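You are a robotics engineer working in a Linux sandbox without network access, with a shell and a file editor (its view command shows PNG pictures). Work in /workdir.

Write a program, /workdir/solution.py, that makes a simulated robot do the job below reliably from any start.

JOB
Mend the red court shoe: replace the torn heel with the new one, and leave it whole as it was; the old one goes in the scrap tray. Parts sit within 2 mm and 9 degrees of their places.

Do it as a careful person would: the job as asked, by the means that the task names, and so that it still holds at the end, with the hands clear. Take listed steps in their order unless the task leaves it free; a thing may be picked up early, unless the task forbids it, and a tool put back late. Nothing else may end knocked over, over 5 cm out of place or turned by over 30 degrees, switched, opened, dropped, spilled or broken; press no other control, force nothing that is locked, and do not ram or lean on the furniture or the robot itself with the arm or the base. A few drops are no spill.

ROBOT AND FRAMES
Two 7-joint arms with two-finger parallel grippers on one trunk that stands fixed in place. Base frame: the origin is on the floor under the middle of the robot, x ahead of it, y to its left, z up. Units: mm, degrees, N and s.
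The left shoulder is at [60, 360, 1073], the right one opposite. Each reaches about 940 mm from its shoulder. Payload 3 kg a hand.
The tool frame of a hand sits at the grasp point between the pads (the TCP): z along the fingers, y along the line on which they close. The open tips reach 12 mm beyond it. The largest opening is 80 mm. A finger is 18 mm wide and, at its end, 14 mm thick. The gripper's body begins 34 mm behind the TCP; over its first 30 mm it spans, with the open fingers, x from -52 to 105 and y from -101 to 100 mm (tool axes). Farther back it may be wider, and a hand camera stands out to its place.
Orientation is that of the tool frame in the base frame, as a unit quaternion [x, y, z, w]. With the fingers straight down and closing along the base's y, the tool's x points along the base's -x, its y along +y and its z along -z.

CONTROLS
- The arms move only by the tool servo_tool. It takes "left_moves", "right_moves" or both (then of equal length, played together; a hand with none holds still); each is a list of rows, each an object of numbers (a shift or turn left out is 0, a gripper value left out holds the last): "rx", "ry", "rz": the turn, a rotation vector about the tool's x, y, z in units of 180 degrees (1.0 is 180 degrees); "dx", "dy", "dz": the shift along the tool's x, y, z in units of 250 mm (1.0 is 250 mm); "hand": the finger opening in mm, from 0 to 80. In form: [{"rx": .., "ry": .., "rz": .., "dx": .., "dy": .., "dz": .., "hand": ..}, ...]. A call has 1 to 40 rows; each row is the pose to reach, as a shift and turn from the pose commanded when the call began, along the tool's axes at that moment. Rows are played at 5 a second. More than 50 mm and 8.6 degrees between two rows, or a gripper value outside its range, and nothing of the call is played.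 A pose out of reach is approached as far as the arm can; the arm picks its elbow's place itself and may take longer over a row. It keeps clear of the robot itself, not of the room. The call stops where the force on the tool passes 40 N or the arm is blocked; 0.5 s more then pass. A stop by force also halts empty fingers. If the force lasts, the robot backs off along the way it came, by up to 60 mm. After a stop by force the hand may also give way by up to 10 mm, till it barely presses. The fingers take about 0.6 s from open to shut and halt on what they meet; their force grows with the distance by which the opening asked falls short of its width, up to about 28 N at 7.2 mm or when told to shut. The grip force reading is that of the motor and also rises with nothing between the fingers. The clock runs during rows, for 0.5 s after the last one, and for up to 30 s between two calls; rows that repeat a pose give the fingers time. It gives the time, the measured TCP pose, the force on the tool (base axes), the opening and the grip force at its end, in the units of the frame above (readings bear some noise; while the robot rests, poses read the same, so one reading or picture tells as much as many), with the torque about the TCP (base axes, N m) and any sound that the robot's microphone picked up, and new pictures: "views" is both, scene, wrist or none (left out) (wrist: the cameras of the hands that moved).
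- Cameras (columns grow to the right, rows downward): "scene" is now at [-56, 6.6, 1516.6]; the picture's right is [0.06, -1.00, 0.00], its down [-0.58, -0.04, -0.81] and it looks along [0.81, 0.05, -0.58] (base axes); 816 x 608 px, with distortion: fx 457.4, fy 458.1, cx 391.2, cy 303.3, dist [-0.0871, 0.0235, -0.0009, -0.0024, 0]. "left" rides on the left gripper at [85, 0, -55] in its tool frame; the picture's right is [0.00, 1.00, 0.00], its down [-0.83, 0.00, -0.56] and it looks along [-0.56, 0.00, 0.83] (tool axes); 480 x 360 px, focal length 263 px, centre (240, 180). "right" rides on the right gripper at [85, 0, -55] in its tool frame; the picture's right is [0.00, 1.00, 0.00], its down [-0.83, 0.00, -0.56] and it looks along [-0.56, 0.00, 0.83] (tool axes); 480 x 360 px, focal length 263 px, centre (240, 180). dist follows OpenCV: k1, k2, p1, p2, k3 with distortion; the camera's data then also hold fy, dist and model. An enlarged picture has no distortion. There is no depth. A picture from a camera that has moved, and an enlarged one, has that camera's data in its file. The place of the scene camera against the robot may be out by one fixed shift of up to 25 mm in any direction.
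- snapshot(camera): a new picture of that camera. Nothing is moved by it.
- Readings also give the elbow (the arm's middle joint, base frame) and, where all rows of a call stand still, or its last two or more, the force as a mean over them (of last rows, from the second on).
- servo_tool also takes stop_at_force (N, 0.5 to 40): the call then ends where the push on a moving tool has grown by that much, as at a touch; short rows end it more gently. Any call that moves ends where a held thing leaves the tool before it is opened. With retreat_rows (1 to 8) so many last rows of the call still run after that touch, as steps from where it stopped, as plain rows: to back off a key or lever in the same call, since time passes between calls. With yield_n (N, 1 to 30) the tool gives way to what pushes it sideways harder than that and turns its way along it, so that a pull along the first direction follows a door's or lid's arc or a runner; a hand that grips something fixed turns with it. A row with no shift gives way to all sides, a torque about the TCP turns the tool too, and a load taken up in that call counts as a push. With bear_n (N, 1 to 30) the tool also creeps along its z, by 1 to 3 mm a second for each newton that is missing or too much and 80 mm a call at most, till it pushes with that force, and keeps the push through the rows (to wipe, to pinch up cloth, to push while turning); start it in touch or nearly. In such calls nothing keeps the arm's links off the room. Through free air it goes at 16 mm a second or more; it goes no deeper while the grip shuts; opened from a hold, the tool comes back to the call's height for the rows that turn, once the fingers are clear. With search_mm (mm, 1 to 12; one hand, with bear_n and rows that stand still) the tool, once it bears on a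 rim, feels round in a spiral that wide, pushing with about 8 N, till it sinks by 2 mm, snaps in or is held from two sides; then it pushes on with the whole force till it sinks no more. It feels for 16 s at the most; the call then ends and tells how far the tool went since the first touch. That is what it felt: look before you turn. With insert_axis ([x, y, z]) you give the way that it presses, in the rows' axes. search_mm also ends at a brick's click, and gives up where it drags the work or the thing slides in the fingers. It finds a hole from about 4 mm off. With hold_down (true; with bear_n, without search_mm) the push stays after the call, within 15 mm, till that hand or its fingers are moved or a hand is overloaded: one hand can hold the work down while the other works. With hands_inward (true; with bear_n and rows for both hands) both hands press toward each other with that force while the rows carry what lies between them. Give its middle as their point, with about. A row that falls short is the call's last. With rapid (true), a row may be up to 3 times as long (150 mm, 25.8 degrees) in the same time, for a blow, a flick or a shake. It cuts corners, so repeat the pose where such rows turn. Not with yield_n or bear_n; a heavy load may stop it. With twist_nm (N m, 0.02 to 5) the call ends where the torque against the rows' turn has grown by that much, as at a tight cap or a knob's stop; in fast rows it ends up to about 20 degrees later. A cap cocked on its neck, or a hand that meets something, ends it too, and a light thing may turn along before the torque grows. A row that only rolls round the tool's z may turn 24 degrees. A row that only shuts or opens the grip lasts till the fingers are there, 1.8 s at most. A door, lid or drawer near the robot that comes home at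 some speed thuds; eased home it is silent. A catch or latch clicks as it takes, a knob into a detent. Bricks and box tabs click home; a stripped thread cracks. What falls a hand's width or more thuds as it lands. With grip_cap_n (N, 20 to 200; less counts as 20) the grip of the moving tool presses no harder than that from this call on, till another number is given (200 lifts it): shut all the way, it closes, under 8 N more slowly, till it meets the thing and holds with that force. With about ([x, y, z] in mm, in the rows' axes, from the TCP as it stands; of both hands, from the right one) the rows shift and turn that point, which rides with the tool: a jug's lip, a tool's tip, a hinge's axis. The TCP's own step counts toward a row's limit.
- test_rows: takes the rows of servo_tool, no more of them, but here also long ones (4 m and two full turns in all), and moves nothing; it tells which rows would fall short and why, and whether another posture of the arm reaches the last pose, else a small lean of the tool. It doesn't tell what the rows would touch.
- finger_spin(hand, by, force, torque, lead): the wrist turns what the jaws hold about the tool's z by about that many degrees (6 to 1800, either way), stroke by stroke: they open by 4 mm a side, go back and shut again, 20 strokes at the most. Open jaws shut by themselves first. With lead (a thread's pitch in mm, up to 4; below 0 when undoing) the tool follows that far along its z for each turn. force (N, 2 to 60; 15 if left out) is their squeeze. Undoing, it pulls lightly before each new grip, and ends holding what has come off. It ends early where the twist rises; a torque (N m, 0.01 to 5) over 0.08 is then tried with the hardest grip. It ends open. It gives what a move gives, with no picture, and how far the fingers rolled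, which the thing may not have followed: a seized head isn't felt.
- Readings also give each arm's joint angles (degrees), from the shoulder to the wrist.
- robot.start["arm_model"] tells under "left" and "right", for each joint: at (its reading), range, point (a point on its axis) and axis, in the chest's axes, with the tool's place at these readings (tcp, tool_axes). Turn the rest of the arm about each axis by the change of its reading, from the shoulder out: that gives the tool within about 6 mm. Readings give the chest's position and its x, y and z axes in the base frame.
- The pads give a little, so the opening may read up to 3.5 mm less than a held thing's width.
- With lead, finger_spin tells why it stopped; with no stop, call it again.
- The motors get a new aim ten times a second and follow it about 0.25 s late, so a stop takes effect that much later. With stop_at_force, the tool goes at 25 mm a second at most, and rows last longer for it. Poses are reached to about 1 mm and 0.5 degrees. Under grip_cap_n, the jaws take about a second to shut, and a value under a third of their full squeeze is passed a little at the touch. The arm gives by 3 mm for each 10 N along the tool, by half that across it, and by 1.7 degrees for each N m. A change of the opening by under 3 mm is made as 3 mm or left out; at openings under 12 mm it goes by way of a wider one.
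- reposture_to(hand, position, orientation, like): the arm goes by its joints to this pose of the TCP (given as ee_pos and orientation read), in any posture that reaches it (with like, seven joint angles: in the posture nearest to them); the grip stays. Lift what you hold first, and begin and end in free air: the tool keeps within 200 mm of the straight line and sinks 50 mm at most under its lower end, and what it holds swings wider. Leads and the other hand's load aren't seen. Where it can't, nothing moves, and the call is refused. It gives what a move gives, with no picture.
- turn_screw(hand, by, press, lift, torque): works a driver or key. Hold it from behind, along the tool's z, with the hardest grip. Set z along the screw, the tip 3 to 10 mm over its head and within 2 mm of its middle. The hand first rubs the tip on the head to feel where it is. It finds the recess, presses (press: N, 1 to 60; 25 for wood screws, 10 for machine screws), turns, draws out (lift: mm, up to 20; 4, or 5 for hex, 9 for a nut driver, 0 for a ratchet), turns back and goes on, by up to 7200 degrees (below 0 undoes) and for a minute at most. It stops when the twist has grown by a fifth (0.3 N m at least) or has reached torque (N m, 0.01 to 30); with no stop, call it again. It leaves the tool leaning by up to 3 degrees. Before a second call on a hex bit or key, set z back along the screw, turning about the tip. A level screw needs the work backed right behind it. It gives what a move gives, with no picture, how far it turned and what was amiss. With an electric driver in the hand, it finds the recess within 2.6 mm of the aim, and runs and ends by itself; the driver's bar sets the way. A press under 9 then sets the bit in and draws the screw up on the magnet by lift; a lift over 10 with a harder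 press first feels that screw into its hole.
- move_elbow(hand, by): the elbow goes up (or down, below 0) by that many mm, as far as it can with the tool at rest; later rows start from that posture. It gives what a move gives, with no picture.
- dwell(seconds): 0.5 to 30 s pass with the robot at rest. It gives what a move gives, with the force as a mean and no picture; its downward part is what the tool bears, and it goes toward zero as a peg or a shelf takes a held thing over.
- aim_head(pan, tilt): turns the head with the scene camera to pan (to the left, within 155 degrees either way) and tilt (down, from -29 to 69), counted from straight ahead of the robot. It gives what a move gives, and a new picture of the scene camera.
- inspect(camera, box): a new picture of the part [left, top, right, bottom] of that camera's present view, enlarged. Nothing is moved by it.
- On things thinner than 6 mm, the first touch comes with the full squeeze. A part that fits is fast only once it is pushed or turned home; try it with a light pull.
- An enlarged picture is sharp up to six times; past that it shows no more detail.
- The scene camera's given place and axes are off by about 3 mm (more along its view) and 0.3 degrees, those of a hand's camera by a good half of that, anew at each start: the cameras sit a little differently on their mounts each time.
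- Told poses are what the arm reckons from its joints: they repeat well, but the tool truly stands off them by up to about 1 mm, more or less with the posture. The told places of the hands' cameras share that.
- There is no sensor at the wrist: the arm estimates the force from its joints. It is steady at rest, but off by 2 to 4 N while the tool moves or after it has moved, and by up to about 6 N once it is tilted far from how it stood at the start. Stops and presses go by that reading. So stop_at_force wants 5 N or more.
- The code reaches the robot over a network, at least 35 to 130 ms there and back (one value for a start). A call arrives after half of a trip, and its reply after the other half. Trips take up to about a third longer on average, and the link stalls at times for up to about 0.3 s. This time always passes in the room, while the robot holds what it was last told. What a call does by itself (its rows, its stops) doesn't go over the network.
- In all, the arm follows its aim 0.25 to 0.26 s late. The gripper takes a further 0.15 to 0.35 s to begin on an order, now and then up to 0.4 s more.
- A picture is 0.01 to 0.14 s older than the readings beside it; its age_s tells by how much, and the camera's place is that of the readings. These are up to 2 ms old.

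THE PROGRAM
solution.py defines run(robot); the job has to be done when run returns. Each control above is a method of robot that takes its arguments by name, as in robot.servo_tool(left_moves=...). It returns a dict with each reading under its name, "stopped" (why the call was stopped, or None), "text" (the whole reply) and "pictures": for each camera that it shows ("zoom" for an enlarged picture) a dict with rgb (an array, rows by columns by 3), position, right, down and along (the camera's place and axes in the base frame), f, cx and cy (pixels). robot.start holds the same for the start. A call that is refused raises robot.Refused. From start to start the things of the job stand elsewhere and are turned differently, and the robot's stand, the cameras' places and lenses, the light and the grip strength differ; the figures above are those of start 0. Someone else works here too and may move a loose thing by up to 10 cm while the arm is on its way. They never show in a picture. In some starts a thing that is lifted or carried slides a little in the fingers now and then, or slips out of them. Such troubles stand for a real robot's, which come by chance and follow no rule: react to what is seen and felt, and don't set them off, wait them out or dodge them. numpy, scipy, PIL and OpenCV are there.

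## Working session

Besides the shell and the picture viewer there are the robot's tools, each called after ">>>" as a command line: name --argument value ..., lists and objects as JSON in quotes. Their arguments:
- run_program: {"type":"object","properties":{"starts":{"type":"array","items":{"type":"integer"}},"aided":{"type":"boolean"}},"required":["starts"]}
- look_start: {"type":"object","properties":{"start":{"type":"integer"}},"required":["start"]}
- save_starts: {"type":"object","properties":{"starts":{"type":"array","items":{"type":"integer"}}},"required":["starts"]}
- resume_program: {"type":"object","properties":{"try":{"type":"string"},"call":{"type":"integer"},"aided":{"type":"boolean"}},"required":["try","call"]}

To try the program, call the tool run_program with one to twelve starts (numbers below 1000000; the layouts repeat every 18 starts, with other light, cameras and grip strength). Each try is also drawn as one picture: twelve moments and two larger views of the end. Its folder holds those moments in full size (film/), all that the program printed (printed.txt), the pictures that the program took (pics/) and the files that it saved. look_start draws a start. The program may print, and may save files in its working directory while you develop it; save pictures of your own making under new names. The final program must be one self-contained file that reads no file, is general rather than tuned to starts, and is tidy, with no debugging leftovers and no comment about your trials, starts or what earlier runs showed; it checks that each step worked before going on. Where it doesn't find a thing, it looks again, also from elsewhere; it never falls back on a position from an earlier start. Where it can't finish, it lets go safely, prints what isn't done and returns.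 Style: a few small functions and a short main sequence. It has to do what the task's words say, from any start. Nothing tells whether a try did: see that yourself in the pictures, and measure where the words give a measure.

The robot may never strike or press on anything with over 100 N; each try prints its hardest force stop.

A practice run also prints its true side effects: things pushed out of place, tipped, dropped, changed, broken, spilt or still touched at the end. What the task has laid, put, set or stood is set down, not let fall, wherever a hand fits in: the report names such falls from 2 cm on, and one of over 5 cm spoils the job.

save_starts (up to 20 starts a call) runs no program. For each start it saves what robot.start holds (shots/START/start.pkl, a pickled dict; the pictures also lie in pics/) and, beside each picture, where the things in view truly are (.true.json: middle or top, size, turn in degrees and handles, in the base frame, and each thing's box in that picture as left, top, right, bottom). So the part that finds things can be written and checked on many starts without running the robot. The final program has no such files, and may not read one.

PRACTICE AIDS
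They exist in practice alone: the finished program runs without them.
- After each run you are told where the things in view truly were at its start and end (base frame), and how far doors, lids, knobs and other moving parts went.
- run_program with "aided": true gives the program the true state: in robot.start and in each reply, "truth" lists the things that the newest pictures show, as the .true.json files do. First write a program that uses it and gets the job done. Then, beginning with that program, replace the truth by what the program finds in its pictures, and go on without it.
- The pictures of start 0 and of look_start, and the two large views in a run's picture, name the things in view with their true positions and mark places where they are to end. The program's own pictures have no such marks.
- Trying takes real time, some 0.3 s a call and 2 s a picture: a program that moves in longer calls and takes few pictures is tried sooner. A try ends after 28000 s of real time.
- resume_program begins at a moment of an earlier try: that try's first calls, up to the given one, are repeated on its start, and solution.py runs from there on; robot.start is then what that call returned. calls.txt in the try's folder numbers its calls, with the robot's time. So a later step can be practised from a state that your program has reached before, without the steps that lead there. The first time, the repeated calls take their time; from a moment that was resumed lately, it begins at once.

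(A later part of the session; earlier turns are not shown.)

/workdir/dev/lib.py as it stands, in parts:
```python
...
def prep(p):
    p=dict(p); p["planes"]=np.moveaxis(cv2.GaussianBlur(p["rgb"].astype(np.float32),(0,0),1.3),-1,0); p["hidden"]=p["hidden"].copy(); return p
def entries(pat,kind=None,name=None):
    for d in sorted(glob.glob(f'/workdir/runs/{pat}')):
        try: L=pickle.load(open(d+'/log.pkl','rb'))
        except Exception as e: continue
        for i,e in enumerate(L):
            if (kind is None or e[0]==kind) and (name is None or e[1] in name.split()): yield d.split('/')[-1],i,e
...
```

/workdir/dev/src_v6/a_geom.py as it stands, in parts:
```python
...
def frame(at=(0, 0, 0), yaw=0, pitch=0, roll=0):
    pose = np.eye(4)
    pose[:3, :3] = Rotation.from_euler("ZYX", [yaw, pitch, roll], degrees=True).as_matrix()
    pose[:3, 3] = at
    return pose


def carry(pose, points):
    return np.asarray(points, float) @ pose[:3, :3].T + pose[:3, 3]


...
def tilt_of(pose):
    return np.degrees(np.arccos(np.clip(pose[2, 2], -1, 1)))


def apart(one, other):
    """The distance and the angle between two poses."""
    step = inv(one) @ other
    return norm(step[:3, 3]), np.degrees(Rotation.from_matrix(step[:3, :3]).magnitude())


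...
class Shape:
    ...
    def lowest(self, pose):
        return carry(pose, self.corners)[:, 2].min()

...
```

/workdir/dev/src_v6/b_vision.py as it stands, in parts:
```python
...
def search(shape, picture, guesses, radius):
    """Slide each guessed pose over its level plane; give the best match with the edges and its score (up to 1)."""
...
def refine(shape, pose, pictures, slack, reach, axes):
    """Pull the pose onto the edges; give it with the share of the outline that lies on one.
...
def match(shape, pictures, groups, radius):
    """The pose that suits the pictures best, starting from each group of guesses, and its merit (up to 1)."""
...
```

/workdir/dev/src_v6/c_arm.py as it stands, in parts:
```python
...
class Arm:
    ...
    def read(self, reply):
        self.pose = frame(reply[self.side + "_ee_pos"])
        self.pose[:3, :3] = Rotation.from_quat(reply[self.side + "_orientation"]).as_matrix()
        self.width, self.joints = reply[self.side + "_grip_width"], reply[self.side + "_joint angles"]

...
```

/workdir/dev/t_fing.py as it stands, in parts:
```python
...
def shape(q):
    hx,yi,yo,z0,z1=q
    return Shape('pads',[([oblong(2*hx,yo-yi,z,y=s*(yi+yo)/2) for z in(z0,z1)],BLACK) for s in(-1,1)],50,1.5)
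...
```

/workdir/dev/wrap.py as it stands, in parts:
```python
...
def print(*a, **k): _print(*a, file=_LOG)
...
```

```bash
cd /workdir; cat src/c_*.py src/d_*.py
```

```text
# ---------------------------------------------------------------- arms

DOWN = frame(pitch=180)  # fingers straight down, the hand's camera on the -x side
FINGERTIP, CAMERA = 12.3, (85, 0, -55)
STRETCH, WRIST_HEIGHT, WRIST_OFFSET = 712, 207, 88  # shoulder to wrist; wrist behind and beside the TCP
HOVER = 45


def grip_at(point, turn=0, lean=12):
    """The tool's pose with the fingertips at the point, leaning towards its camera."""
    return frame(point, turn, -lean) @ DOWN @ frame((0, 0, -FINGERTIP))


def lean_of(grip):
    return np.degrees(np.arctan2(-grip[2, 0], -grip[2, 2]))


def lattice(low, high):
    return np.array(list(product(*(np.linspace(a, b, int((b - a) / 18) + 2) for a, b in zip(low, high)))))


HAND = np.concatenate([lattice((-32, -102, -100), (32, 102, -34)), lattice((-52, -30, -100), (-32, 30, -45)),
                       lattice((65, -22, -80), (105, 22, -35)), lattice((-52, -52, -280), (52, 52, -100))])
FINGERS = np.concatenate([lattice((-9, -40, -10), (9, 40, FINGERTIP)), lattice((-12, -55, -34), (12, 55, -20))])


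class Arm:
    def __init__(self, robot, side):
        self.robot, self.side = robot, side
        self.sign = 1 if side == "left" else -1
        self.shoulder = np.array([60, 360 * self.sign, 1073])
        self.rest = grip_at((440, 460 * self.sign, 1180))
        self.load = self.in_hand = None
        self.mishaps = 0
        self.read(robot.start)
        self.first_pose, self.first_picture = self.pose, robot.start["pictures"][side]
        self.told_error = self.first_picture["position"] - carry(self.pose, CAMERA)
        self.mount_error = np.zeros(3)

    def read(self, reply):
        self.pose = frame(reply[self.side + "_ee_pos"])
        self.pose[:3, :3] = Rotation.from_quat(reply[self.side + "_orientation"]).as_matrix()
        self.width, self.joints = reply[self.side + "_grip_width"], reply[self.side + "_joint angles"]

    def call(self, control, **arguments):
        """Use a control that moves the arm, and check that the load is still held."""
        reply = getattr(self.robot, control)(**arguments)
        self.read(self.robot.dwell(seconds=1) if self.load and "left the tool" in str(reply["stopped"]) else reply)
        if self.load and self.width < 3:
            lost = self.load
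            self.let_go()
            raise Setback(f"the {lost.name} slipped out of the {self.side} hand")
        return reply

    def wrist_turn(self, pose):
        """The hand's yaw at the middle of the wrist's range, and the pose's yaw counted from there."""
        out = pose[:3, 3] - self.shoulder
        middle = np.degrees(np.arctan2(out[1], out[0])) - 45 * self.sign
        return middle, (yaw_of(pose @ DOWN) - middle + 180) % 360 - 180

    def stretch_left(self, pose):
        x, y, z = (self.shoulder - pose[:3, 3]) @ pose[:3, :3]
        return STRETCH - np.hypot(np.hypot(x, y) - WRIST_OFFSET, z + WRIST_HEIGHT)

    def spare_reach(self, pose):
        return min(self.stretch_left(pose), 158 - abs(self.wrist_turn(pose)[1]))

    def drawn_in(self, pose, margin=0):
        """The pose, shifted towards the shoulder till the margin is left to the arm's stretch."""
        way = self.shoulder - carry(pose, (0, 0, -WRIST_HEIGHT))
        return shifted(pose, max(0, margin - self.stretch_left(pose)) * way / norm(way))

    def line(self, start, end, step):
        """Poses from start to end, turning the way round that the wrist can go."""
        ends = []
        for pose in start, end:
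            _, pitch, roll = Rotation.from_matrix((pose @ DOWN)[:3, :3]).as_euler("ZYX", degrees=True)
            ends.append(np.r_[pose[:3, 3], sum(self.wrist_turn(pose)), pitch, roll])
        way = np.abs(ends[1] - ends[0])
        count = int(max(norm(way[:3]) / step, way[3:].sum() / 7)) + 1
        return [self.drawn_in(frame(at[:3], *at[3:]) @ DOWN) for at in np.linspace(*ends, count + 1)[1:]]

    def play(self, poses, opening=None, **options):
        """Play the poses as rows; tell whether the robot stopped on the way."""
        for first in range(0, len(poses), 36):
            rows = []
            for pose in poses[first:first + 36]:
                step = inv(self.pose) @ pose
                values = np.r_[step[:3, 3] / 250, Rotation.from_matrix(step[:3, :3]).as_rotvec() / np.pi]
                rows.append(dict(zip(("dx", "dy", "dz", "rx", "ry", "rz"), values.tolist())))
                if opening is not None:
                    rows[-1]["hand"] = opening
            if self.call("servo_tool", **{self.side + "_moves": rows + rows[-1:]}, **options)["stopped"]:
                return True
        return False

    def move(self, *goals, step=30, opening=None):
        """Go through free air; give up if that fails again and again."""
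        poses = [pose for start, end in zip((self.pose,) + goals, goals) for pose in self.line(start, end, step)]
        if self.play(poses, opening) or not near(self.pose, poses[-1], 8, 5):
            self.mishaps += 1
            if self.joints[3] < 30:
                self.bend_elbow()
            raise (Setback if self.mishaps < 3 else Trouble)(f"the {self.side} arm did not reach its goal")

    def bend_elbow(self):
        """Free an arm whose elbow has gone past straight."""
        goal = self.drawn_in(lifted(self.pose, 20), 12)
        self.call("reposture_to", hand=self.side, position=goal[:3, 3].tolist(),
                  orientation=Rotation.from_matrix(goal[:3, :3]).as_quat().tolist(),
                  like=[*self.joints[:3], 55, *self.joints[4:]])

    def rise(self, height, step=10):
        """Shift the aim straight up or down, also against a load."""
        if self.play(self.line(self.pose, lifted(self.pose, height), step)):
            raise Setback(f"the {self.side} arm was stopped")

    def feel(self, goal, force=6, step=2):
        """Go slowly towards the goal; tell whether something was met."""
        return self.play(self.line(self.pose, goal, step), stop_at_force=force)

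    def fingers(self, opening):
        self.play([self.pose] * 4, opening)

    def let_go(self):
        part, self.load = self.load, None
        self.fingers(max(2 * part.width, self.width + 16))
        self.rise(HOVER, 15)

    def aim_for(self, goal):
        """The tool's pose that brings the held part to the goal."""
        return goal @ inv(self.in_hand)

    def look(self, point, size):
        """An enlarged picture from the hand's camera."""
        camera = dict(self.first_picture, position=carry(self.pose, CAMERA))
        for axis in "right", "down", "along":
            camera[axis] = (self.pose @ inv(self.first_pose))[:3, :3] @ camera[axis]
        picture = enlarge(self.robot, self.side, camera, point, size)
        picture["position"] -= self.told_error + self.pose[:3, :3] @ self.mount_error
        return picture

    def look_past(self, point, size):
        """The same, with the fingers and their load marked as hiding the view."""
        picture = self.look(point, size)
        for side in -1, 1:
            y = side * (self.width / 2 + 7.5)
            hide(picture, self.pose, np.r_[oblong(21, 17, FINGERTIP, y=y), oblong(24, 32, -34, y=y + 7.5 * side)])
        if self.load:
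            hide(picture, self.pose @ self.in_hand, 1.06 * self.load.corners)
        return picture

    def calibrate(self):
        """Measure where the hand's camera sits from its view of the open fingers."""
        self.move(self.rest, opening=80)
        picture = self.look(self.pose[:3, 3], PADS.size)
        seen, share = refine(PADS, self.pose, [picture], (3, 3, 3, 0.01, 0.01, 0.01), 7, self.pose)
        if share > 0.5:
            self.mount_error = carry(inv(self.pose), seen[:3, 3])



# ---------------------------------------------------------------- the workplace

LEAST_ROOM, AMPLE_ROOM = 4, 14


class Workplace:
    """The two arms, and what is known of the things on the bench."""

    def __init__(self, robot):
        self.robot = robot
        self.arms = self.left, self.right = Arm(robot, "left"), Arm(robot, "right")
        self.scene_error = np.zeros(3)
        self.places = {}
        self.unconfirmed, self.missed_grasps = [], []
        self.handled = None

    @property
    def seat(self):
        return self.places[STAND]

    @property
    def bench(self):
        return self.seat[2, 3] - SEAT_HEIGHT

    def on_bench(self, along, before):
        return carry(self.seat, (along, before, -SEAT_HEIGHT))

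    def holder(self):
        return next((arm for arm in self.arms if arm.load), None)

    def clearance(self, points):
        """How far the points are from the things on the bench, other than the part being handled."""
        least = np.inf
        for shape, place in self.places.items():
            for pose, low, high in shape.boxes if shape is not self.handled else ():
                local = carry(inv(place @ pose), points)
                out = np.maximum(low - local, local - high)
                least = min(least, (norm(np.maximum(out, 0), axis=1) + np.minimum(out.max(1), 0)).min())
        return least

    def room(self, arm, pose, fingers=True):
        """The margin that an arm has at a pose, against obstacles and the end of its reach."""
        hand = carry(pose, HAND)
        room = min(arm.spare_reach(pose) + 4, arm.spare_reach(lifted(pose, 60)) + 8, hand[:, 2].min() - self.bench)
        if room < -20:
            return room
        return min(room, self.clearance(hand), self.clearance(carry(pose, FINGERS)) + 6 if fingers else np.inf)

    def raised(self, arm, pose):
        """The pose, lifted as far as the hand needs to be clear."""
        while self.clearance(carry(arm.drawn_in(pose), np.r_[HAND, FINGERS])) < LEAST_ROOM:
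            pose = lifted(pose, 15)
        return pose

    def travel(self, arm, goal, opening=None):
        """Go to the goal over the lowest level that is clear."""
        points = np.r_[HAND, FINGERS, carry(arm.in_hand, arm.load.corners) if arm.load else FINGERS]
        if arm.spare_reach(goal) < -40 or self.clearance(carry(arm.drawn_in(goal), HAND)) < -5:
            raise Trouble(f"the {arm.side} hand cannot go where it is needed")
        lowest = min(arm.pose[2, 3], goal[2, 3])
        for level in np.arange(lowest, max(lowest + 1, self.seat[2, 3] + 120), 10):
            start, end = (lifted(pose, max(0, level - pose[2, 3])) for pose in (arm.pose, goal))
            way = [carry(pose, points) for pose in [start] + arm.line(start, end, 20)]
            gaps = [min(self.clearance(there), there[:, 2].min() - self.bench) for there in way]
            if min(gaps) >= np.clip(min(gaps[0], gaps[-1]), LEAST_ROOM, AMPLE_ROOM):
                break
        arm.move(start, end, goal, opening=opening)

    def withdraw(self, but=None):
        for arm in self.arms:
            if arm is not but and not near(arm.pose, arm.rest, 10, 10):
                self.travel(arm, arm.rest)

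    def overview(self, point, size):
        """Turn the head to the point and enlarge what lies around it."""
        x, y, z = point - self.robot.start["pictures"]["scene"]["position"]
        reply = self.robot.aim_head(pan=np.degrees(np.arctan2(y, x)), tilt=np.degrees(np.arctan2(-z, np.hypot(x, y))))
        picture = enlarge(self.robot, "scene", reply["pictures"]["scene"], point, size)
        picture["position"] -= self.scene_error
        return picture

    def views(self):
        """Pictures of the bench, first from the head and then from the hands, each with the stretch it shows."""
        self.withdraw()
        for along, size in (100, 280), (-60, 170), (160, 170), (380, 200):
            yield self.overview(self.on_bench(along, 70), size), along, size
        for arm, along in (self.right, -100), (self.right, 60), (self.left, 220), (self.left, 380):
            self.withdraw(but=arm)
            self.travel(arm, grip_at(self.on_bench(along, 150) + (0, 0, 280)))
            yield arm.look_past(self.on_bench(along, 60), 150), along, 100

    def hide_known(self, picture):
        """Mask the things whose places are known, and the finds that no close look has borne out."""
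        for shape, pose in self.unconfirmed:
            hide(picture, pose, shape.corners)
        for shape, place in self.places.items():
            margin = 8 if shape in (HEEL, TORN) else 0
            for pose, low, high in shape.boxes if shape not in (LEAFLET, TRAY) else ():
                hide(picture, place @ pose, list(product(*zip(np.subtract(low, margin), np.add(high, margin)))))

    def survey(self, *shapes):
        """Look for things on the bench till all are seen well; tell whether they were."""
        merits, found = {shape: 0.7 * shape.least_merit for shape in shapes}, {}
        for picture, along, size in self.views():
            self.hide_known(picture)
            tiles = [self.on_bench(along + x, 45) for x in np.arange(-1, 1.1, 1 if size < 250 else 0.67) * size]
            for shape in shapes:
                pose, merit = match(shape, [picture], shape.ways_to_lie(tiles), 115)
                if merit > merits[shape]:
                    found[shape], merits[shape] = pose, merit
            shapes = [shape for shape in shapes if merits[shape] < 1.5 * shape.least_merit]
            if not shapes:
                break
        self.places.update(found)
        self.unconfirmed += found.items()
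        return not shapes

    def search_sole(self, heel):
        """Look for a fallen heel in the arch of the upturned shoe."""
        arch = carry(self.seat, (40, 0, -HEEL_HEIGHT))
        pose = self.measure(self.right, TOPPLED, TOPPLED.ways_to_lie([arch]), grip_at(arch + (0, 0, 110)), 30)
        if pose is not None:
            self.places[heel] = pose

    def place_of(self, shape):
        if shape not in self.places and not self.survey(shape) and shape in (HEEL, TORN):
            self.search_sole(shape)
        if shape not in self.places:
            raise Trouble(f"the {shape.name} is not to be seen")
        return self.places[shape]

    def measure(self, arm, shape, groups, hover, radius):
        """A thing's pose from two close looks, the second from the hover pose; None if it is not seen."""
        self.withdraw(but=arm)
        asides = [self.raised(arm, lifted(hover, 20) @ frame((0, side, 0))) for side in (50, -50)]
        aside = max(asides, key=lambda pose: 9 * min(arm.spare_reach(pose), 0) - pose[2, 3])
        pictures = []
        for pose in aside, self.raised(arm, hover):
            if arm.spare_reach(pose) < -40:
                return None
            self.travel(arm, pose)
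            pictures.append(arm.look_past(carry(groups[0][0], shape.middle), shape.size + radius))
        pose, merit = match(shape, pictures, groups, radius)
        return pose if merit > shape.least_merit else None

    def locate(self, arm, shape, hover):
        """Measure how a thing lies now; if it has gone, forget its place."""
        was = self.places[shape]
        groups = [[was]] + shape.ways_to_lie([np.r_[carry(was, shape.middle)[:2], self.bench]], range(0, 360, 10))
        if shape.handle:
            groups += [[lifted(was @ frame(pitch=pitch, roll=roll), 3)] for pitch, roll in 20 * COMPASS.T]
        toppled = shape in (HEEL, TORN) and tilt_of(was) > 45 and near(was, self.seat, 100)
        pose = self.measure(arm, TOPPLED if toppled else shape, groups, hover, 30)
        if pose is None or shape is TORN and near(pose, self.places[BLOCK], 25):
            del self.places[shape]
            raise Setback(f"the {shape.name} is not found where it was expected")
        self.places[shape], self.unconfirmed = pose, []
        return pose
```

```bash
cd /workdir; cat src/e_*.py; cat dev/drop.py; cat dev/wrap.py
```

```text
# ---------------------------------------------------------------- handling

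LEANS = 12, 21, 28, -10, -30, -50
ROLL = 24  # a sideways tilt of the hand, for a heel that stands in a corner
NUDGES = sorted(product((0, 1.7, -1.7, 3.4, -3.4), (0, 1.5, -1.5)), key=lambda by: np.hypot(by[0], 1.5 * by[1]))[:11]
UPRIGHT = 8  # the greatest tilt at which a part counts as standing
TRAY_FLOOR = 0, 0, 4 - TRAY_HEIGHT
SOLE_PRESS = frame((100, -4, 4), 180, roll=40) @ grip_at((0, 0, 0), lean=10)


def grip_on(part, pose, turn=0, lean=12, roll=0):
    """A grip on the part's handle, in the part's frame, as deep as what lies under it allows.

    A torn heel that lies is taken by its wide end, which stands out over the rim of the tray.
    """
    heading, handle = yaw_of(pose, 2 if UPRIGHT < tilt_of(pose) < 180 - UPRIGHT else 0), carry(pose, part.handle)
    floor = (HEAD if part is TIP else part).lowest(pose) + 1
    if part is TORN and tilt_of(pose) > 45:
        handle, floor = carry(pose, (0, 0, 2 - HEEL_HEIGHT)), floor + TRAY_HEIGHT - 2.5
    grasp = frame(handle, heading + turn, roll=roll) @ grip_at((0, 0, 0), 0, lean) @ frame((0, 0, 8))
    return inv(pose) @ lifted(grasp, max(0, floor - carry(grasp, FINGERS)[:, 2].min()))


def askew(grip):
    """Zero for fingers that close square to the part's sides."""
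    return 1 - np.abs(grip[:2, 1]).max()


def across(grip, low, high):
    """Whether the fingers close across the part's axis, with a lean against it between low and high."""
    return abs(grip[2, 1]) < 0.15 and low < lean_of(grip) < high


def close_on(work, arm, part, pose, grip):
    """Feel down around a part from a clear height and close the fingers on it."""
    grasp = pose @ grip
    arm.move(work.raised(arm, lifted(grasp, 35)), opening=2 * part.width)
    arm.feel(grasp)
    if near(arm.pose, grasp, 3):
        arm.fingers(0)
        if 0.55 < arm.width / part.width < 1.6:
            off_middle = carry(inv(arm.pose), grasp[:3, 3])[1]
            arm.load, arm.in_hand = part, shifted(inv(arm.pose) @ pose, (0, -off_middle, 0))
            return
        arm.fingers(2 * part.width)
    work.missed_grasps.append(grasp)
    arm.rise(HOVER)
    raise Setback(f"the fingers did not get hold of the {part.name}")


def placings(arm, points, leans):
    """The poses in which the held part can be put on the points, with the hand at these leans."""
    return [arm.load.resting(grip_at((0, 0, 0), turn, lean) @ arm.in_hand, point)
            for point, turn, lean in product(points, ALL_ROUND, leans)]


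def best_goal(work, arm, goals, merit=lambda goal: 0):
    """The goal for the held part that is best by the room for the hand, its merit and its nearness."""
    worths = []
    for goal in goals:
        aim = arm.aim_for(goal)
        room = min(work.room(arm, aim), AMPLE_ROOM)
        worths.append(room + merit(goal) - sum(apart(arm.pose, aim)) / 150 if room > 0 else -np.inf)
    if max(worths, default=-np.inf) == -np.inf:
        raise Trouble(f"there is no room to put the {arm.load.name} down")
    return goals[np.argmax(worths)]


def set_down(work, arm, goal):
    """Carry the held part to the goal, lower it till it stands, and let it go."""
    work.travel(arm, lifted(arm.aim_for(goal), 30))
    work.places[arm.load] = goal
    if not arm.feel(lifted(arm.aim_for(goal), -15)):
        raise Setback(f"nothing bears the {arm.load.name}")
    arm.let_go()


def put_aside(work, arm, leans, **merit):
    """Set the held part down on a free spot of the bench."""
    others = [(carry(pose, shape.middle), shape.size) for shape, pose in work.places.items()
              if shape not in (STAND, LEAFLET, arm.load)]
    spots = [work.on_bench(along, 125) for along in range(-20, 300, 30)] + [work.on_bench(320, 70)]
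    spots = [spot for spot in spots if all(norm(spot - middle) > size + 45 for middle, size in others)]
    set_down(work, arm, best_goal(work, arm, placings(arm, spots, leans), **merit))


def fetch(work, part, suits):
    """Lift a part off the bench with an arm and grip that suit, and give the arm.

    Where none of these has room, the part is put on a better spot instead.
    """
    def room(option, pose):
        misses = sum(near(pose @ option[1], missed, 20, 20) for missed in work.missed_grasps)
        return min(work.room(option[0], pose @ option[1]), AMPLE_ROOM) - 8 * misses

    def worth(option):
        space, (_, lean, roll) = room(option, was), option[2]
        return space + 3 * min(space - LEAST_ROOM, 0) - 40 * askew(option[1]) - abs(lean - 12) / 20 - abs(roll) / 3

    def options(*rolls):
        ways = product(work.arms[::-1], product(ALL_ROUND, LEANS, rolls))
        return [(arm, grip_on(part, was, *way), way) for arm, way in ways]

    work.handled, was = part, work.place_of(part)
    wanted = [option for option in options(0) if suits(*option[:2])]
    direct = [option for option in wanted if room(option, was) >= LEAST_ROOM]
    firm = [option for option in options(0) if part is TIP or abs(option[1][2, 1]) < 0.27]
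    rolled = options(-ROLL, ROLL) if part is not TIP and tilt_of(was) < UPRIGHT else []
    arm, planned, way = max(direct or firm + rolled, key=worth)
    pose = work.locate(arm, part, lifted(was @ planned, HOVER))
    grip = grip_on(part, pose, *way)
    if not near(pose @ grip, was @ planned, 10, 10) or abs(tilt_of(pose) - tilt_of(was)) > 15:
        raise Setback(f"the {part.name} lies otherwise than it seemed")
    if not wanted or room((arm, grip), pose) < -20:
        raise Trouble(f"there is no room for a hand at the {part.name}")
    close_on(work, arm, part, pose, grip)
    arm.rise(HOVER + 20, 8)
    if suits(arm, planned):
        return arm
    put_aside(work, arm, [lean_of(arm.pose)], merit=lambda goal: 2 * max(room(option, goal) for option in wanted))
    raise Setback(f"the {part.name} is hard to get at")


def stand_up(work, part):
    """Turn a fallen part as far towards upright as the hand can lean, so that it tips over that way."""
    most = max(85, tilt_of(work.places[part]) - 45)
    arm = fetch(work, part, lambda arm, grip: across(grip, -100, most))
    put_aside(work, arm, range(-50, 40, 11), merit=lambda goal: -max(tilt_of(goal), 10))
    raise Setback(f"the {part.name} had to be turned up first")


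def insert(work, arm, goal, depth, force=5):
    """Feel the held part onto or into its counterpart till it sinks in, and let it go."""
    part, work.places[arm.load] = arm.load, goal
    above, sunk = 1.25 * depth + 5, 0.38 * depth + 2  # both allow for a part that has slid down in the fingers
    for nudge in NUDGES:
        aim = shifted(arm.aim_for(goal), frame(yaw=yaw_of(arm.pose))[:3, :2] @ nudge)
        arm.move(lifted(aim, above + 6), lifted(aim, above), step=8)
        for push in force, 2 * force:  # the harder push is for a part that has entered but sticks
            if not arm.feel(lifted(aim, -10), push, 1.3) or arm.pose[2, 3] - aim[2, 3] > depth - 1.5:
                break
            if arm.pose[2, 3] - aim[2, 3] < sunk:
                return arm.let_go()
        arm.move(lifted(aim, above + 6), step=8)
    put_aside(work, arm, [lean_of(arm.pose)])
    raise Setback(f"the {part.name} does not go into its place")


def fetch_for_seat(work, part):
    """Take an upright part squarely, so that the hand has room at the shoe; give the arm and the seat as it sees it."""
    arm = work.holder() or fetch(work, part, lambda arm, grip: askew(grip) < 0.01 and across(grip, 10, 23)
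                                 and work.room(arm, work.seat @ grip, fingers=False) >= 2 * LEAST_ROOM)
    hover = lifted(arm.aim_for(work.seat), 50 - part.corners[:, 2].min())
    bore = work.measure(arm, BORE, [[work.seat]], hover, 7)
    if bore is None:
        raise Setback("the post is not to be seen")
    return arm, shifted(work.seat, np.r_[(bore - work.seat)[:2, 3], 0])


def is_home(work, pose):
    return abs(pose[2, 3] - work.seat[2, 3]) < 2.5 and near(pose, work.seat, 6, 8)


def is_on_shoe(work, part):
    return not work.holder() and part in work.places and near(work.places[part], work.seat, 15)


def look_at_tip(work, radius=6):
    """The pose of the tip on the shoe, home or not."""
    work.places.pop(TIP, None)
    hover = lifted(work.seat @ grip_at((0, 0, 0)), HOVER + 10)
    tip = work.measure(work.right, HEAD, [[work.seat], [lifted(work.seat, 6)]], hover, radius)
    if tip is None:
        raise Setback("the heel tip is not on the shoe")
    work.places[TIP] = tip
    return tip


def press_tip(work, tip):
    """Press on the tip's head with closed fingers."""
    right, press = work.right, tip @ grip_at((7, 0, HEAD_HEIGHT))
    right.move(lifted(press, 20), opening=0)
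    right.fingers(0)
    right.feel(lifted(press, -30), 24, 1.3)
    right.move(lifted(press, HOVER), step=8)
    right.fingers(2 * TIP.width)


# ---------------------------------------------------------------- the job

def find_stand(work):
    """find the shoe's stand"""
    for arm in work.arms:
        arm.calibrate()
    for side in 0, 300, -300:
        picture = work.overview(np.array([700, side, BENCH + 50]), 300)
        guesses = [frame((x, side + y, BENCH + SEAT_HEIGHT), yaw)
                   for x, y, yaw in product((600, 800), (-200, 0, 200), range(0, 360, 10))]
        seat, merit = match(STAND, [picture], [guesses], 100)
        if merit > 0.2:
            work.places = {STAND: seat, TORN: seat}
            work.hide_known(picture)
            guesses = [seat @ frame((along, -80, -SEAT_HEIGHT), yaw)
                       for along, yaw in product(range(0, 250, 50), (-4, 0, 4))]
            work.places[LEAFLET] = match(LEAFLET, [picture], [guesses], 36)[0]
            work.survey(BLOCK, TRAY, HEEL)
            return
    raise Trouble("the stand is not to be seen")


def find_seat(work):
    """find the shoe's heel"""
    seat = look_at_tip(work, 45)
    work.scene_error = (work.seat - seat)[:3, 3]
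    work.places = {shape: shifted(pose, -work.scene_error) for shape, pose in work.places.items()}
    work.places.update({STAND: seat, TORN: seat, TIP: seat})


def pull_tip(work):
    """pull the tip out of the heel"""
    if not is_on_shoe(work, TIP):
        return
    left, right, work.handled = *work.arms, TIP
    tip, press = look_at_tip(work), work.seat @ SOLE_PRESS
    work.travel(left, lifted(press, 50), opening=0)
    left.move(lifted(press, 15))
    try:
        if not left.feel(lifted(press, -15)):
            raise Setback("the left hand did not meet the sole")
        left.rise(-12, 2)
        close_on(work, right, TIP, tip, grip_on(TIP, tip))
        right.rise(30, 2)
    finally:
        left.rise(60)
        work.withdraw(but=right)


def park_tip(work):
    """park the tip in the drilled block"""
    right, goals = work.right, [frame(work.place_of(BLOCK)[:3, 3], turn) for turn in ALL_ROUND]
    if not right.load:
        if tilt_of(work.place_of(TIP)) > 65:
            stand_up(work, TIP)
        fetch(work, TIP, lambda arm, grip: arm is right and across(grip, -45, 23)
              and any(work.room(arm, goal @ grip) >= LEAST_ROOM for goal in goals))
    goal = best_goal(work, right, goals)
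    block = work.locate(right, BLOCK, lifted(right.aim_for(goal), HOVER))
    insert(work, right, frame(block[:3, 3], yaw_of(goal)), PIN_LENGTH)


def scrap_torn_heel(work):
    """put the torn heel into the scrap tray"""
    right = work.right
    work.place_of(TRAY)
    if is_on_shoe(work, TORN):
        work.handled, grip = TORN, grip_on(TORN, work.seat)
        work.travel(right, lifted(work.seat @ grip, HOVER))
        close_on(work, right, TORN, work.places.pop(TORN), grip)
        work.places[TORN] = work.seat
        right.rise(HEEL_HEIGHT + 20, 6)
    elif not right.load:
        fetch(work, TORN, lambda arm, grip: arm is right and across(grip, -180, 180))
    goal = best_goal(work, right, placings(right, [carry(work.places[TRAY], TRAY_FLOOR)], [lean_of(right.pose)]))
    tray = work.locate(right, TRAY, lifted(right.aim_for(goal), HOVER + 40))
    set_down(work, right, TORN.resting(goal, carry(tray, TRAY_FLOOR)))
    if any(np.abs(carry(inv(tray) @ work.locate(right, TORN, right.pose), TORN.middle)) > (60, 35, 20)):
        raise Setback("the torn heel is not in the tray")


def fit_new_heel(work):
    """put the new heel over the post"""
    if not work.holder() and tilt_of(work.place_of(HEEL)) > UPRIGHT:
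        stand_up(work, HEEL)
    arm, seat = fetch_for_seat(work, HEEL)
    insert(work, arm, seat, HEEL_HEIGHT)
    if not is_home(work, work.locate(arm, HEEL, arm.pose)):
        raise Setback("the new heel is not down on the sole")


def fit_tip(work):
    """click the tip into the new heel"""
    if not is_on_shoe(work, TIP):
        if not work.holder() and tilt_of(work.place_of(TIP)) > UPRIGHT:
            park_tip(work)
        insert(work, *fetch_for_seat(work, TIP), PIN_LENGTH, force=8)
    press_tip(work, look_at_tip(work))
    if not is_home(work, look_at_tip(work)):
        raise Setback("the heel tip is not home")


def clear_away(work):
    """take the hands away"""
    if work.holder():
        put_aside(work, work.holder(), LEANS)
    work.withdraw()


def attempt(work, step):
    """Repeat a step till it ends without a setback, or the same one keeps coming; tell whether it is done."""
    setbacks = []
    while len(setbacks) < 24:
        try:
            step(work)
            return True
        except (Trouble, work.robot.Refused) as trouble:
            print(f"Trying to {step.__doc__}: {trouble}.")
            setbacks.append(str(trouble))
            if type(trouble) is Trouble or setbacks.count(str(trouble)) > 5:
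                break
    return False


def run(robot):
    work = Workplace(robot)
    steps = [find_stand, find_seat, pull_tip, park_tip, scrap_torn_heel, fit_new_heel, fit_tip]
    for step in list(steps):
        if attempt(work, step):
            steps.remove(step)
        elif step is not scrap_torn_heel or work.holder() or is_on_shoe(work, TORN):
            break
    if work.places and not attempt(work, clear_away):
        steps.append(clear_away)
    print("Not done: " + "; ".join(step.__doc__ for step in steps) + "." if steps else "The shoe is mended.")


import random
_MODES = "@MODES@"
_play = Arm.play
def _pick(arm):
    if "mode" not in _D:
        _D["rnd"] = rnd = random.Random(int(1e3 * norm(arm.first_pose[:3, 3])) + 1); _D["todo"] = sorted(_MODES); _D["mode"] = None; _D["left"] = 0
    if _D["left"] <= 0 and _D["todo"] and (_D["mode"] is None or not arm.load):
        _D["mode"] = _D["todo"].pop(0); _D["left"] = _D["rnd"].uniform(*{"A": (150, 330), "B": (120, 330), "C": (40, 300), "D": (20, 130)}[_D["mode"]])
        print("MODE", _D["mode"], _D["left"])
    fitted = HEEL in _D["work"].places and near(_D["work"].places[HEEL], _D["work"].seat, 15) if STAND in _D["work"].places else False
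    return {"A": arm.load is TIP and not fitted, "B": arm.load is TORN, "C": arm.load is HEEL, "D": arm.load is TIP and fitted}[_D["mode"]]
def _play2(self, poses, opening=None, **options):
    if _pick(self) and _D["left"] > 0 and not options:
        last = self.pose
        for i, p in enumerate(poses):
            _D["left"] -= norm((p - last)[:3, 3]); last = p
            if _D["left"] <= 0:
                _play(self, poses[:i + 1]); print("   DROP at", _show(self.pose @ DOWN))
                _play(self, [self.pose] * 3, min(80, self.width + 14)); _play(self, [self.pose] * 4, 0)
                return False
    return _play(self, poses, opening, **options)
Arm.play = _play2
_attempt = attempt
def attempt(work, step):
    ok = _attempt(work, step)
    if "@STOP@" == step.__name__: print("The shoe is mended." if ok else "FAILED"); raise SystemExit
    return ok


# ================= development wrapper (not part of the solution)
import pickle, sys, time, traceback
np.set_printoptions(suppress=True, precision=1, linewidth=220)
_LOG = open("log.txt", "w", buffering=1); _print = print
def print(*a, **k): _print(*a, file=_LOG)
_D = dict(n=0, truth={}, calls=0, log=[], t=0)
_ALIAS = {"heel tip": "small heel tip", "heel tip's head": "small heel tip"}

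class _Proxy:
    def __init__(s, robot):
        s._r = robot; s.Refused = robot.Refused; s.start = dict(robot.start)
        s._note(robot.start)
        pics = dict(s.start.get("pictures") or {})
        for c in ("scene", "left", "right"):
            if c not in pics: pics[c] = robot.snapshot(camera=c)["pictures"][c]
        s.start["pictures"] = pics
    def _note(s, r):
        t = r.get("truth") or []
        if isinstance(t, dict): t = t.get("things", [])
        for o in t:
            if "centre" in o:
                was = _D["truth"].get(o["name"])
                if was and norm(np.subtract(was["centre"], o["centre"])) > 8 and not any(a.load and _ALIAS.get(a.load.name, a.load.name) == o["name"] for a in _D.get("arms", ())):
                    print(f"   MOVED {o['name']} @{was['call']} {was['centre']} y{was['yaw']} -> @{_D['calls']} {o['centre']} y{o['yaw']} t{o['tilt']}")
                _D["truth"][o["name"]] = dict(o, call=_D["calls"])
    def __getattr__(s, name):
        f = getattr(s._r, name)
        def call(**kw):
            try: r = f(**kw)
            except s.Refused as e:
                print("   REFUSED", name, {k: ([{a: round(b, 3) for a, b in row.items()} for row in v[:2]], len(v)) if isinstance(v, list) and v and isinstance(v[0], dict) else v for k, v in kw.items()}, [(a.side, _show(a.pose @ DOWN), round(a.stretch_left(a.pose))) for a in _D["arms"]], [fr.name for fr in traceback.extract_stack()[-9:]]); raise
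            _D["calls"] += 1; s._note(r); _D["t"] = r.get("time", _D["t"])
            if name == "servo_tool":
                side = "left" if "left_moves" in kw else "right"; rows = kw[side + "_moves"]
                ex = [l for l in r["text"].split("\n") if not l.startswith(("left", "right", "time", "chest", "head pan", "stop"))]
                if "stop_at_force" in kw or r["stopped"] or ex or "hand" in rows[0] or VERBOSE:
                    print(f"   #{_D['calls']} t{r['time']:.0f} {side[0]} n{len(rows)}", "g%s" % kw.get("stop_at_force", ""), np.array(r[side + "_ee_pos"]), "F", np.array(r[side + "_contact_force"]),
                          "w", r[side + "_grip_width"], (r["stopped"] or "")[:70], ex or "")
            for arm in _D.get("arms", ()):
                o = arm.load and _D["truth"].get(_ALIAS.get(arm.load.name, arm.load.name))
                if o and o["call"] == _D["calls"]:
                    H = arm.pose.copy()
                    if arm.side + "_ee_pos" in r: H = frame(r[arm.side + "_ee_pos"]); H[:3, :3] = Rotation.from_quat(r[arm.side + "_orientation"]).as_matrix()
                    v = np.r_[carry(inv(H), o["centre"]), o["tilt"], (o["yaw"] - yaw_of(H @ DOWN) + 180) % 360 - 180]
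                    if norm(v - _D.get("held", 0)) > 1.6: print(f"   #{_D['calls']} t{_D['t']:.0f} HELD {arm.load.name} {v} hand z {H[2,3]:.0f}"); _D["held"] = v
            return r
        return call
VERBOSE = False

def _tr(shape):
    o = _D["truth"].get(_ALIAS.get(shape.name, shape.name))
    return f"truth@{o['call']} {np.array(o['centre'])} y{o['yaw']:.0f} t{o['tilt']:.0f}" if o else ""
def _show(p):
    return f"{p[:3,3]} ypr {Rotation.from_matrix(p[:3,:3]).as_euler('ZYX', degrees=True)}"
def _slim(p): return {k: v for k, v in p.items() if k != "planes"}
def _draw(shape, pose, pic):
    im = np.ascontiguousarray(pic["rgb"]).copy(); im[pic["hidden"] > 0, 2] = 160
    pts = outline(shape, pose, pic, pic["hidden"], shape.grain / 2)[0]
    for u in project(pic, carry(pose, pts)) if len(pts) else (): cv2.circle(im, tuple(np.round(u * 16).astype(int)), 14, (0, 255, 0), -1, shift=4)
    _D["n"] += 1; cv2.putText(im, f"{_D['n']} {shape.name}", (4, 16), 0, .55, (255, 255, 0), 1)
    cv2.imwrite(f"fit{_D['n']:02d}.jpg", im[..., ::-1]); return _D["n"]
_match, _refine = match, refine
_IN = [0]
def _name(shape): return [k for k, v in globals().items() if v is shape][0]
def match(shape, pictures, groups, radius):
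    _IN[0] = 1; t0 = time.process_time(); p, m = _match(shape, pictures, groups, radius); _IN[0] = 0
    _D["log"].append(("match", _name(shape), [_slim(q) for q in pictures], groups, radius, p, m, dict(_D["truth"])))
    print(f" match {shape.name} r{radius} merit {m:.2f} {time.process_time() - t0:.0f}s", _show(p), "mid", carry(p, shape.middle), _tr(shape), [_draw(shape, p, q) for q in pictures]); return p, m
def refine(shape, pose, pictures, slack, reach, axes):
    p, sh = _refine(shape, pose, pictures, slack, reach, axes)
    if not _IN[0]:
        _D["log"].append(("refine", _name(shape), [_slim(q) for q in pictures], pose, slack, reach, axes, p, sh, dict(_D["truth"])))
        print(f" refine {shape.name} share {sh:.2f}", f"in tool {(inv(axes) @ pose)[:3,3]} -> {(inv(axes) @ p)[:3,3]} rot", np.degrees(Rotation.from_matrix((inv(axes) @ p @ inv(pose) @ axes)[:3, :3]).as_rotvec()), [_draw(shape, p, q) for q in pictures])
    return p, sh
def _traced(f):
    def g(*a, **k):
        print(f"== {f.__name__} #{_D['calls']} t{_D['t']:.0f}", *([a[1].side, "turn", round(yaw_of(a[4] @ DOWN)), "lean", round(lean_of(a[4])), "world", round(yaw_of(a[3] @ a[4] @ DOWN)), round(lean_of(a[3] @ a[4])), "room", round(a[0].room(a[1], a[3] @ a[4]))] if f.__name__ == "close_on" else [_show(a[2])] if f.__name__ == "set_down" else []))
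        try: r = f(*a, **k)
        except Trouble as e:
            if not hasattr(e, "_seen"): e._seen = 1; print("   !!", type(e).__name__, e)
            raise
        return r
    g.__name__, g.__doc__ = f.__name__, f.__doc__
    return g
for _n in "find_stand find_seat pull_tip park_tip scrap_torn_heel fit_new_heel fit_tip insert close_on set_down stand_up turn_over".split():
    if _n in globals(): globals()[_n] = _traced(globals()[_n])
_init = Workplace.__init__
def _init2(self, robot): _init(self, robot); _D["arms"] = self.left, self.right; _D["work"] = self
Workplace.__init__ = _init2
_run = run
def run(robot):
    P = _Proxy(robot)
    try: (globals().get("_custom") or _run)(P)
    except SystemExit: pass
    except Exception as e: traceback.print_exc(file=_LOG); _print("EXC", repr(e))
    finally:
        pickle.dump(_D["log"], open("log.pkl", "wb"))
        print("calls", _D["calls"], "time", _D["t"])
```

```bash
cd /workdir; ls runs | tail -20; cat dev/tipl.py; cat dev/sub.py; cat dev/t_tiproom.py; cat dev/lib.py
```

```text
065_start96
065_start97
065_start98
065_start99
066_start103
067_start103
068_start94
069_start101
069_start103
070_start101
071_start101
072_start101
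073_start1
073_start10
073_start13
073_start2
073_start3
073_start5
073_start6
073_start9
import sys,re
for d in sys.argv[1:]:
    L=open(f'/workdir/runs/{d}/log.txt').read().split('DROP')[1].split('\n'); out=[]
    for l in L:
        m=re.search(r'match heel tip r(\d+) merit (\S+) .*ypr \[(.*?)\] mid \[(.*?)\] truth@\d+ \[(.*?)\] y\S+ t(\d+) (.*)',l)
        if m:
            import numpy as np
            a,b=np.array(m[4].split(),float),np.array(m[5].split(),float); p,r=np.radians(np.array(m[3].split(),float)[1:])
            t=np.degrees(np.arccos(np.cos(p)*np.cos(r))); e=np.linalg.norm(a-b)
            out.append(f"{'S' if int(m[1])>50 else 'L'}{m[2][1:]}"+(f"[t{t:.0f}/{m[6]} e{e:.0f}]" if e<20 else f"x({a[0]:.0f},{a[1]:.0f})" if float(m[2])>.21 else 'x'))
        elif '== close_on' in l: out.append('\n  GRASP '+l.split(' ',4)[4])
        elif '== set_down' in l: out.append('PUT'+re.sub(' +',' ',l.split(' ',4)[4]))
        elif 'MOVED small' in l: out.append('MV'+l.split('->')[1].split(' ',2)[2].replace('.0',''))
        elif '!!' in l: out.append('!'+l.split('tip')[-1][:14].strip()+'|')
    print(d,' '.join(out)[:900])
def sub(f,*pairs):
    s=open(f).read()
    for a,b in zip(pairs[::2],pairs[1::2]):
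        assert s.count(a)==1,(f,a,s.count(a)); s=s.replace(a,b)
    open(f,'w').write(s)
exec(open('dev/t_cover.py').read().split('if __name__')[0])
for n in 1,10:
    w=Workplace(R); w.places={globals()[k]:v for k,v in layouts()[n].items()}; w.handled=TIP; w.places[TORN]=w.seat
    was=[e for _,_,e in entries(f'073_start{n}','match','TIP')][-1][5]
    goals=[frame(w.places[BLOCK][:3,3],t) for t in ALL_ROUND]
    print(n,carry(inv(w.seat),was[:3,3]),'best any',max((round(w.room(a,was@grip_on(TIP,was,*way))),a.side,way) for a in w.arms for way in product(ALL_ROUND,LEANS)))
    for a in w.arms:
        for way in product(ALL_ROUND,LEANS):
            g=grip_on(TIP,was,*way)
            if across(g,-45,45): print('  ',a.side,way,round(lean_of(g)),'here',round(w.room(a,was@g)),'block',round(max(w.room(a,x@g) for x in goals)))
import pickle,glob,sys,time
import numpy as np, cv2
np.set_printoptions(suppress=True,precision=1,linewidth=200)
for _f in sorted(glob.glob('/workdir/src/[a-z]_*.py')): exec(open(_f).read())
def prep(p):
    p=dict(p); p["planes"]=np.moveaxis(cv2.GaussianBlur(p["rgb"].astype(np.float32),(0,0),1.3),-1,0); p["hidden"]=p["hidden"].copy(); return p
def entries(pat,kind=None,name=None):
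    for d in sorted(glob.glob(f'/workdir/runs/{pat}')):
        try: L=pickle.load(open(d+'/log.pkl','rb'))
        except Exception as e: continue
        for i,e in enumerate(L):
            if (kind is None or e[0]==kind) and (name is None or e[1] in name.split()): yield d.split('/')[-1],i,e
def draw(shape,pose,pic,txt=''):
    im=np.ascontiguousarray(pic["rgb"]).copy(); im[pic["hidden"]>0,2]=160
    pts=outline(shape,pose,pic,pic["hidden"],shape.grain/2)[0]
    for u in project(pic,carry(pose,pts)) if len(pts) else (): cv2.circle(im,tuple(np.round(u*16).astype(int)),14,(0,255,0),-1,shift=4)
    cv2.putText(im,txt,(4,16),0,.55,(255,255,0),1); return im
def sheet(ims,c=3,w=480):
    ims=[cv2.resize(i,(w,w*3//4),interpolation=cv2.INTER_AREA) for i in ims]
    while len(ims)%c: ims.append(np.zeros_like(ims[0]))
    cv2.imwrite('/workdir/pics/m.png',np.vstack([np.hstack(ims[i:i+c]) for i in range(0,len(ims),c)])[...,::-1])
def ypr(p): return Rotation.from_matrix(p[:3,:3]).as_euler('ZYX',degrees=True)
import json
def load_pic(path):
    j=json.load(open(path+'.json')); j=j.get('camera',j) if isinstance(j.get('camera'),dict) else j
    p=dict(rgb=cv2.imread(path+'.png')[...,::-1].copy(),**{k:np.array(j[k],float) for k in("position","right","down","along")},f=j['f'],cx=j['cx']-.5,cy=j['cy']-.5)
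    p['hidden']=np.zeros(p['rgb'].shape[:2],np.uint8); return prep(p)
```

```bash
cd /workdir; diff -rq src dev/src_v6; cat > dev/t_both.py <<'EOF'
exec(open('/workdir/dev/lib.py').read())
from multiprocessing import Pool
import os
def match2(shape, pictures, groups, radius):
    best = groups[0][0], 0
    for guesses, picture in product(groups, pictures):
        pose, score = search(shape, picture, guesses, radius)
        height = shape.grain if len(pictures) > 1 else 0.01
        tilted = tilt_of(pose) > 5
        tilt = 10 if tilted else 0.01
        pose, share = refine(shape, pose, pictures, (15, 15, height, tilt, tilt, 10), 2 * shape.grain + 2, frame(pose[:3, 3]))
        sunk = shape.lowest(guesses[0]) - shape.lowest(pose)
        merit = score * share * np.clip(2 - sunk / 3, 0, 1)
        if merit > best[1] and tilted == (tilt_of(pose) > 5):
            best = pose, merit
    return best
AL={"TIP":"small heel tip","HEAD":"small heel tip","HEEL":"new heel","TORN":"torn heel","TOPPLED":"new heel"}
def job(pat):
    cv2.setNumThreads(1); out=[]
    for d,i,e in entries(pat,'match'):
        if len(e[2])<2: continue
        sh=globals()[e[1]]; pics=[prep(p) for p in e[2]]
        p1,m1=match(sh,pics,e[3],e[4]); p2,m2=match2(sh,pics,e[3],e[4])
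        t=e[7].get(AL.get(e[1],sh.name)); 
        er=lambda p: round(norm(carry(p,sh.middle)-t['centre']),1) if t else None
        out.append((d,i,e[1],round(m1,2),round(m2,2),np.round(apart(p1,p2),1),er(p1),er(p2),round(tilt_of(p1)),round(tilt_of(p2)),t and round(t['tilt']),sh.least_merit))
    return out
if __name__=='__main__':
    pats=[os.path.basename(d) for p in sys.argv[1:] for d in sorted(glob.glob('/workdir/runs/'+p)) if os.path.exists(d+'/log.pkl')]
    n=0
    with Pool(os.cpu_count()) as P:
        for out in P.imap(job,pats):
            for o in out:
                n+=1
                if (o[3]>o[-1])!=(o[4]>o[-1]) or (o[4]>o[-1] and (o[5][0]>1 or o[5][1]>5 and o[2] not in('BORE',))): print(o)
    print(n,len(pats))
EOF
nproc; ls runs/*/log.pkl | cut -d/ -f2 | cut -d_ -f1 | uniq -c | tr '\n' ' '; OMP_NUM_THREADS=1 timeout 560 python3 dev/t_both.py '073_*' '069_*'
```

```text
2
      1 009       1 011       8 012      10 013      12 014       2 015      12 016       2 017       2 018       1 019       2 020       1 021       1 022       1 023       2 024      12 025       1 026       1 027      10 028       1 030      12 031      10 032      12 033       8 034       1 035       1 036       8 037       8 038       8 039       6 040       6 041       1 042       1 043       1 044      12 045       8 046       8 047       1 048       1 049       8 050       1 051       1 052       1 053       1 054       1 055       1 056       3 058       3 059       2 061       2 069       1 070       1 071       1 072       8 073 ('073_start2', 28, 'TIP', np.float64(0.09), np.float64(0.47), array([ 23.6, 111.7]), np.float64(25.0), np.float64(1.2), 83, 90, 90, 0.3)
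('073_start2', 31, 'TIP', np.float64(0.09), np.float64(0.58), array([ 24.3, 113.8]), np.float64(25.9), np.float64(2.9), 83, 90, 90, 0.3)
('073_start2', 33, 'TIP', np.float64(0.17), np.float64(0.47), array([ 6.1, 79.4]), np.float64(3.0), np.float64(1.4), 38, 89, 90, 0.3)
('073_start3', 12, 'TIP', np.float64(0.27), np.float64(0.33), array([ 5.2, 88.9]), np.float64(1.5), np.float64(4.3), 165, 104, 180, 0.3)
('073_start3', 23, 'TIP', np.float64(0.29), np.float64(0.37), array([  1.7, 173. ]), np.float64(1.3), np.float64(1.8), 168, 176, 180, 0.3)
('073_start5', 17, 'TIP', np.float64(0.12), np.float64(0.68), array([0., 0.]), np.float64(0.8), np.float64(0.8), 177, 177, 180, 0.3)
('073_start5', 21, 'TIP', np.float64(0.16), np.float64(0.61), array([ 1.5, 11.2]), np.float64(0.8), np.float64(1.1), 175, 173, 180, 0.3)
('073_start5', 23, 'TIP', np.float64(0.08), np.float64(0.73), array([  2.2, 145. ]), np.float64(4.5), np.float64(0.7), 43, 174, 180, 0.3)
90 10
```

```bash
cd /workdir; sed -i 's/round(m1,2),round(m2,2),np.round(apart(p1,p2),1)/float(round(m1,2)),float(round(m2,2)),np.round(apart(p1,p2),1).tolist()/; s/er=lambda p: round(norm(carry(p,sh.middle)-t\[.centre.\]),1)/er=lambda p: float(round(norm(carry(p,sh.middle)-t["centre"]),1))/' dev/t_both.py; OMP_NUM_THREADS=1 timeout 570 python3 dev/t_both.py '044_*' '045_*' '046_*' '049_*' '05[68]_*' 2>&1 | tail -50
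```

```text
('056_start27', 2, 'TORN', 0.33, 0.43, [7.2, 91.6], 14.1, 6.6, 107, 106, 107, 0.2)
('056_start27', 4, 'TORN', 0.26, 0.27, [4.6, 84.5], 4.0, 6.3, 115, 121, 107, 0.2)
('056_start27', 5, 'TORN', 0.16, 0.52, [3.9, 102.9], 2.8, 3.4, 110, 106, 107, 0.2)
('056_start27', 8, 'TORN', 0.26, 0.29, [1.5, 93.0], 6.7, 6.2, 120, 120, 107, 0.2)
('056_start27', 9, 'TORN', 0.1, 0.22, [80.2, 161.3], 43.9, 2.8, 102, 114, 107, 0.2)
('056_start27', 11, 'TORN', 0.29, 0.31, [61.6, 126.3], 22.9, 8.2, 108, 125, 107, 0.2)
297 26
```

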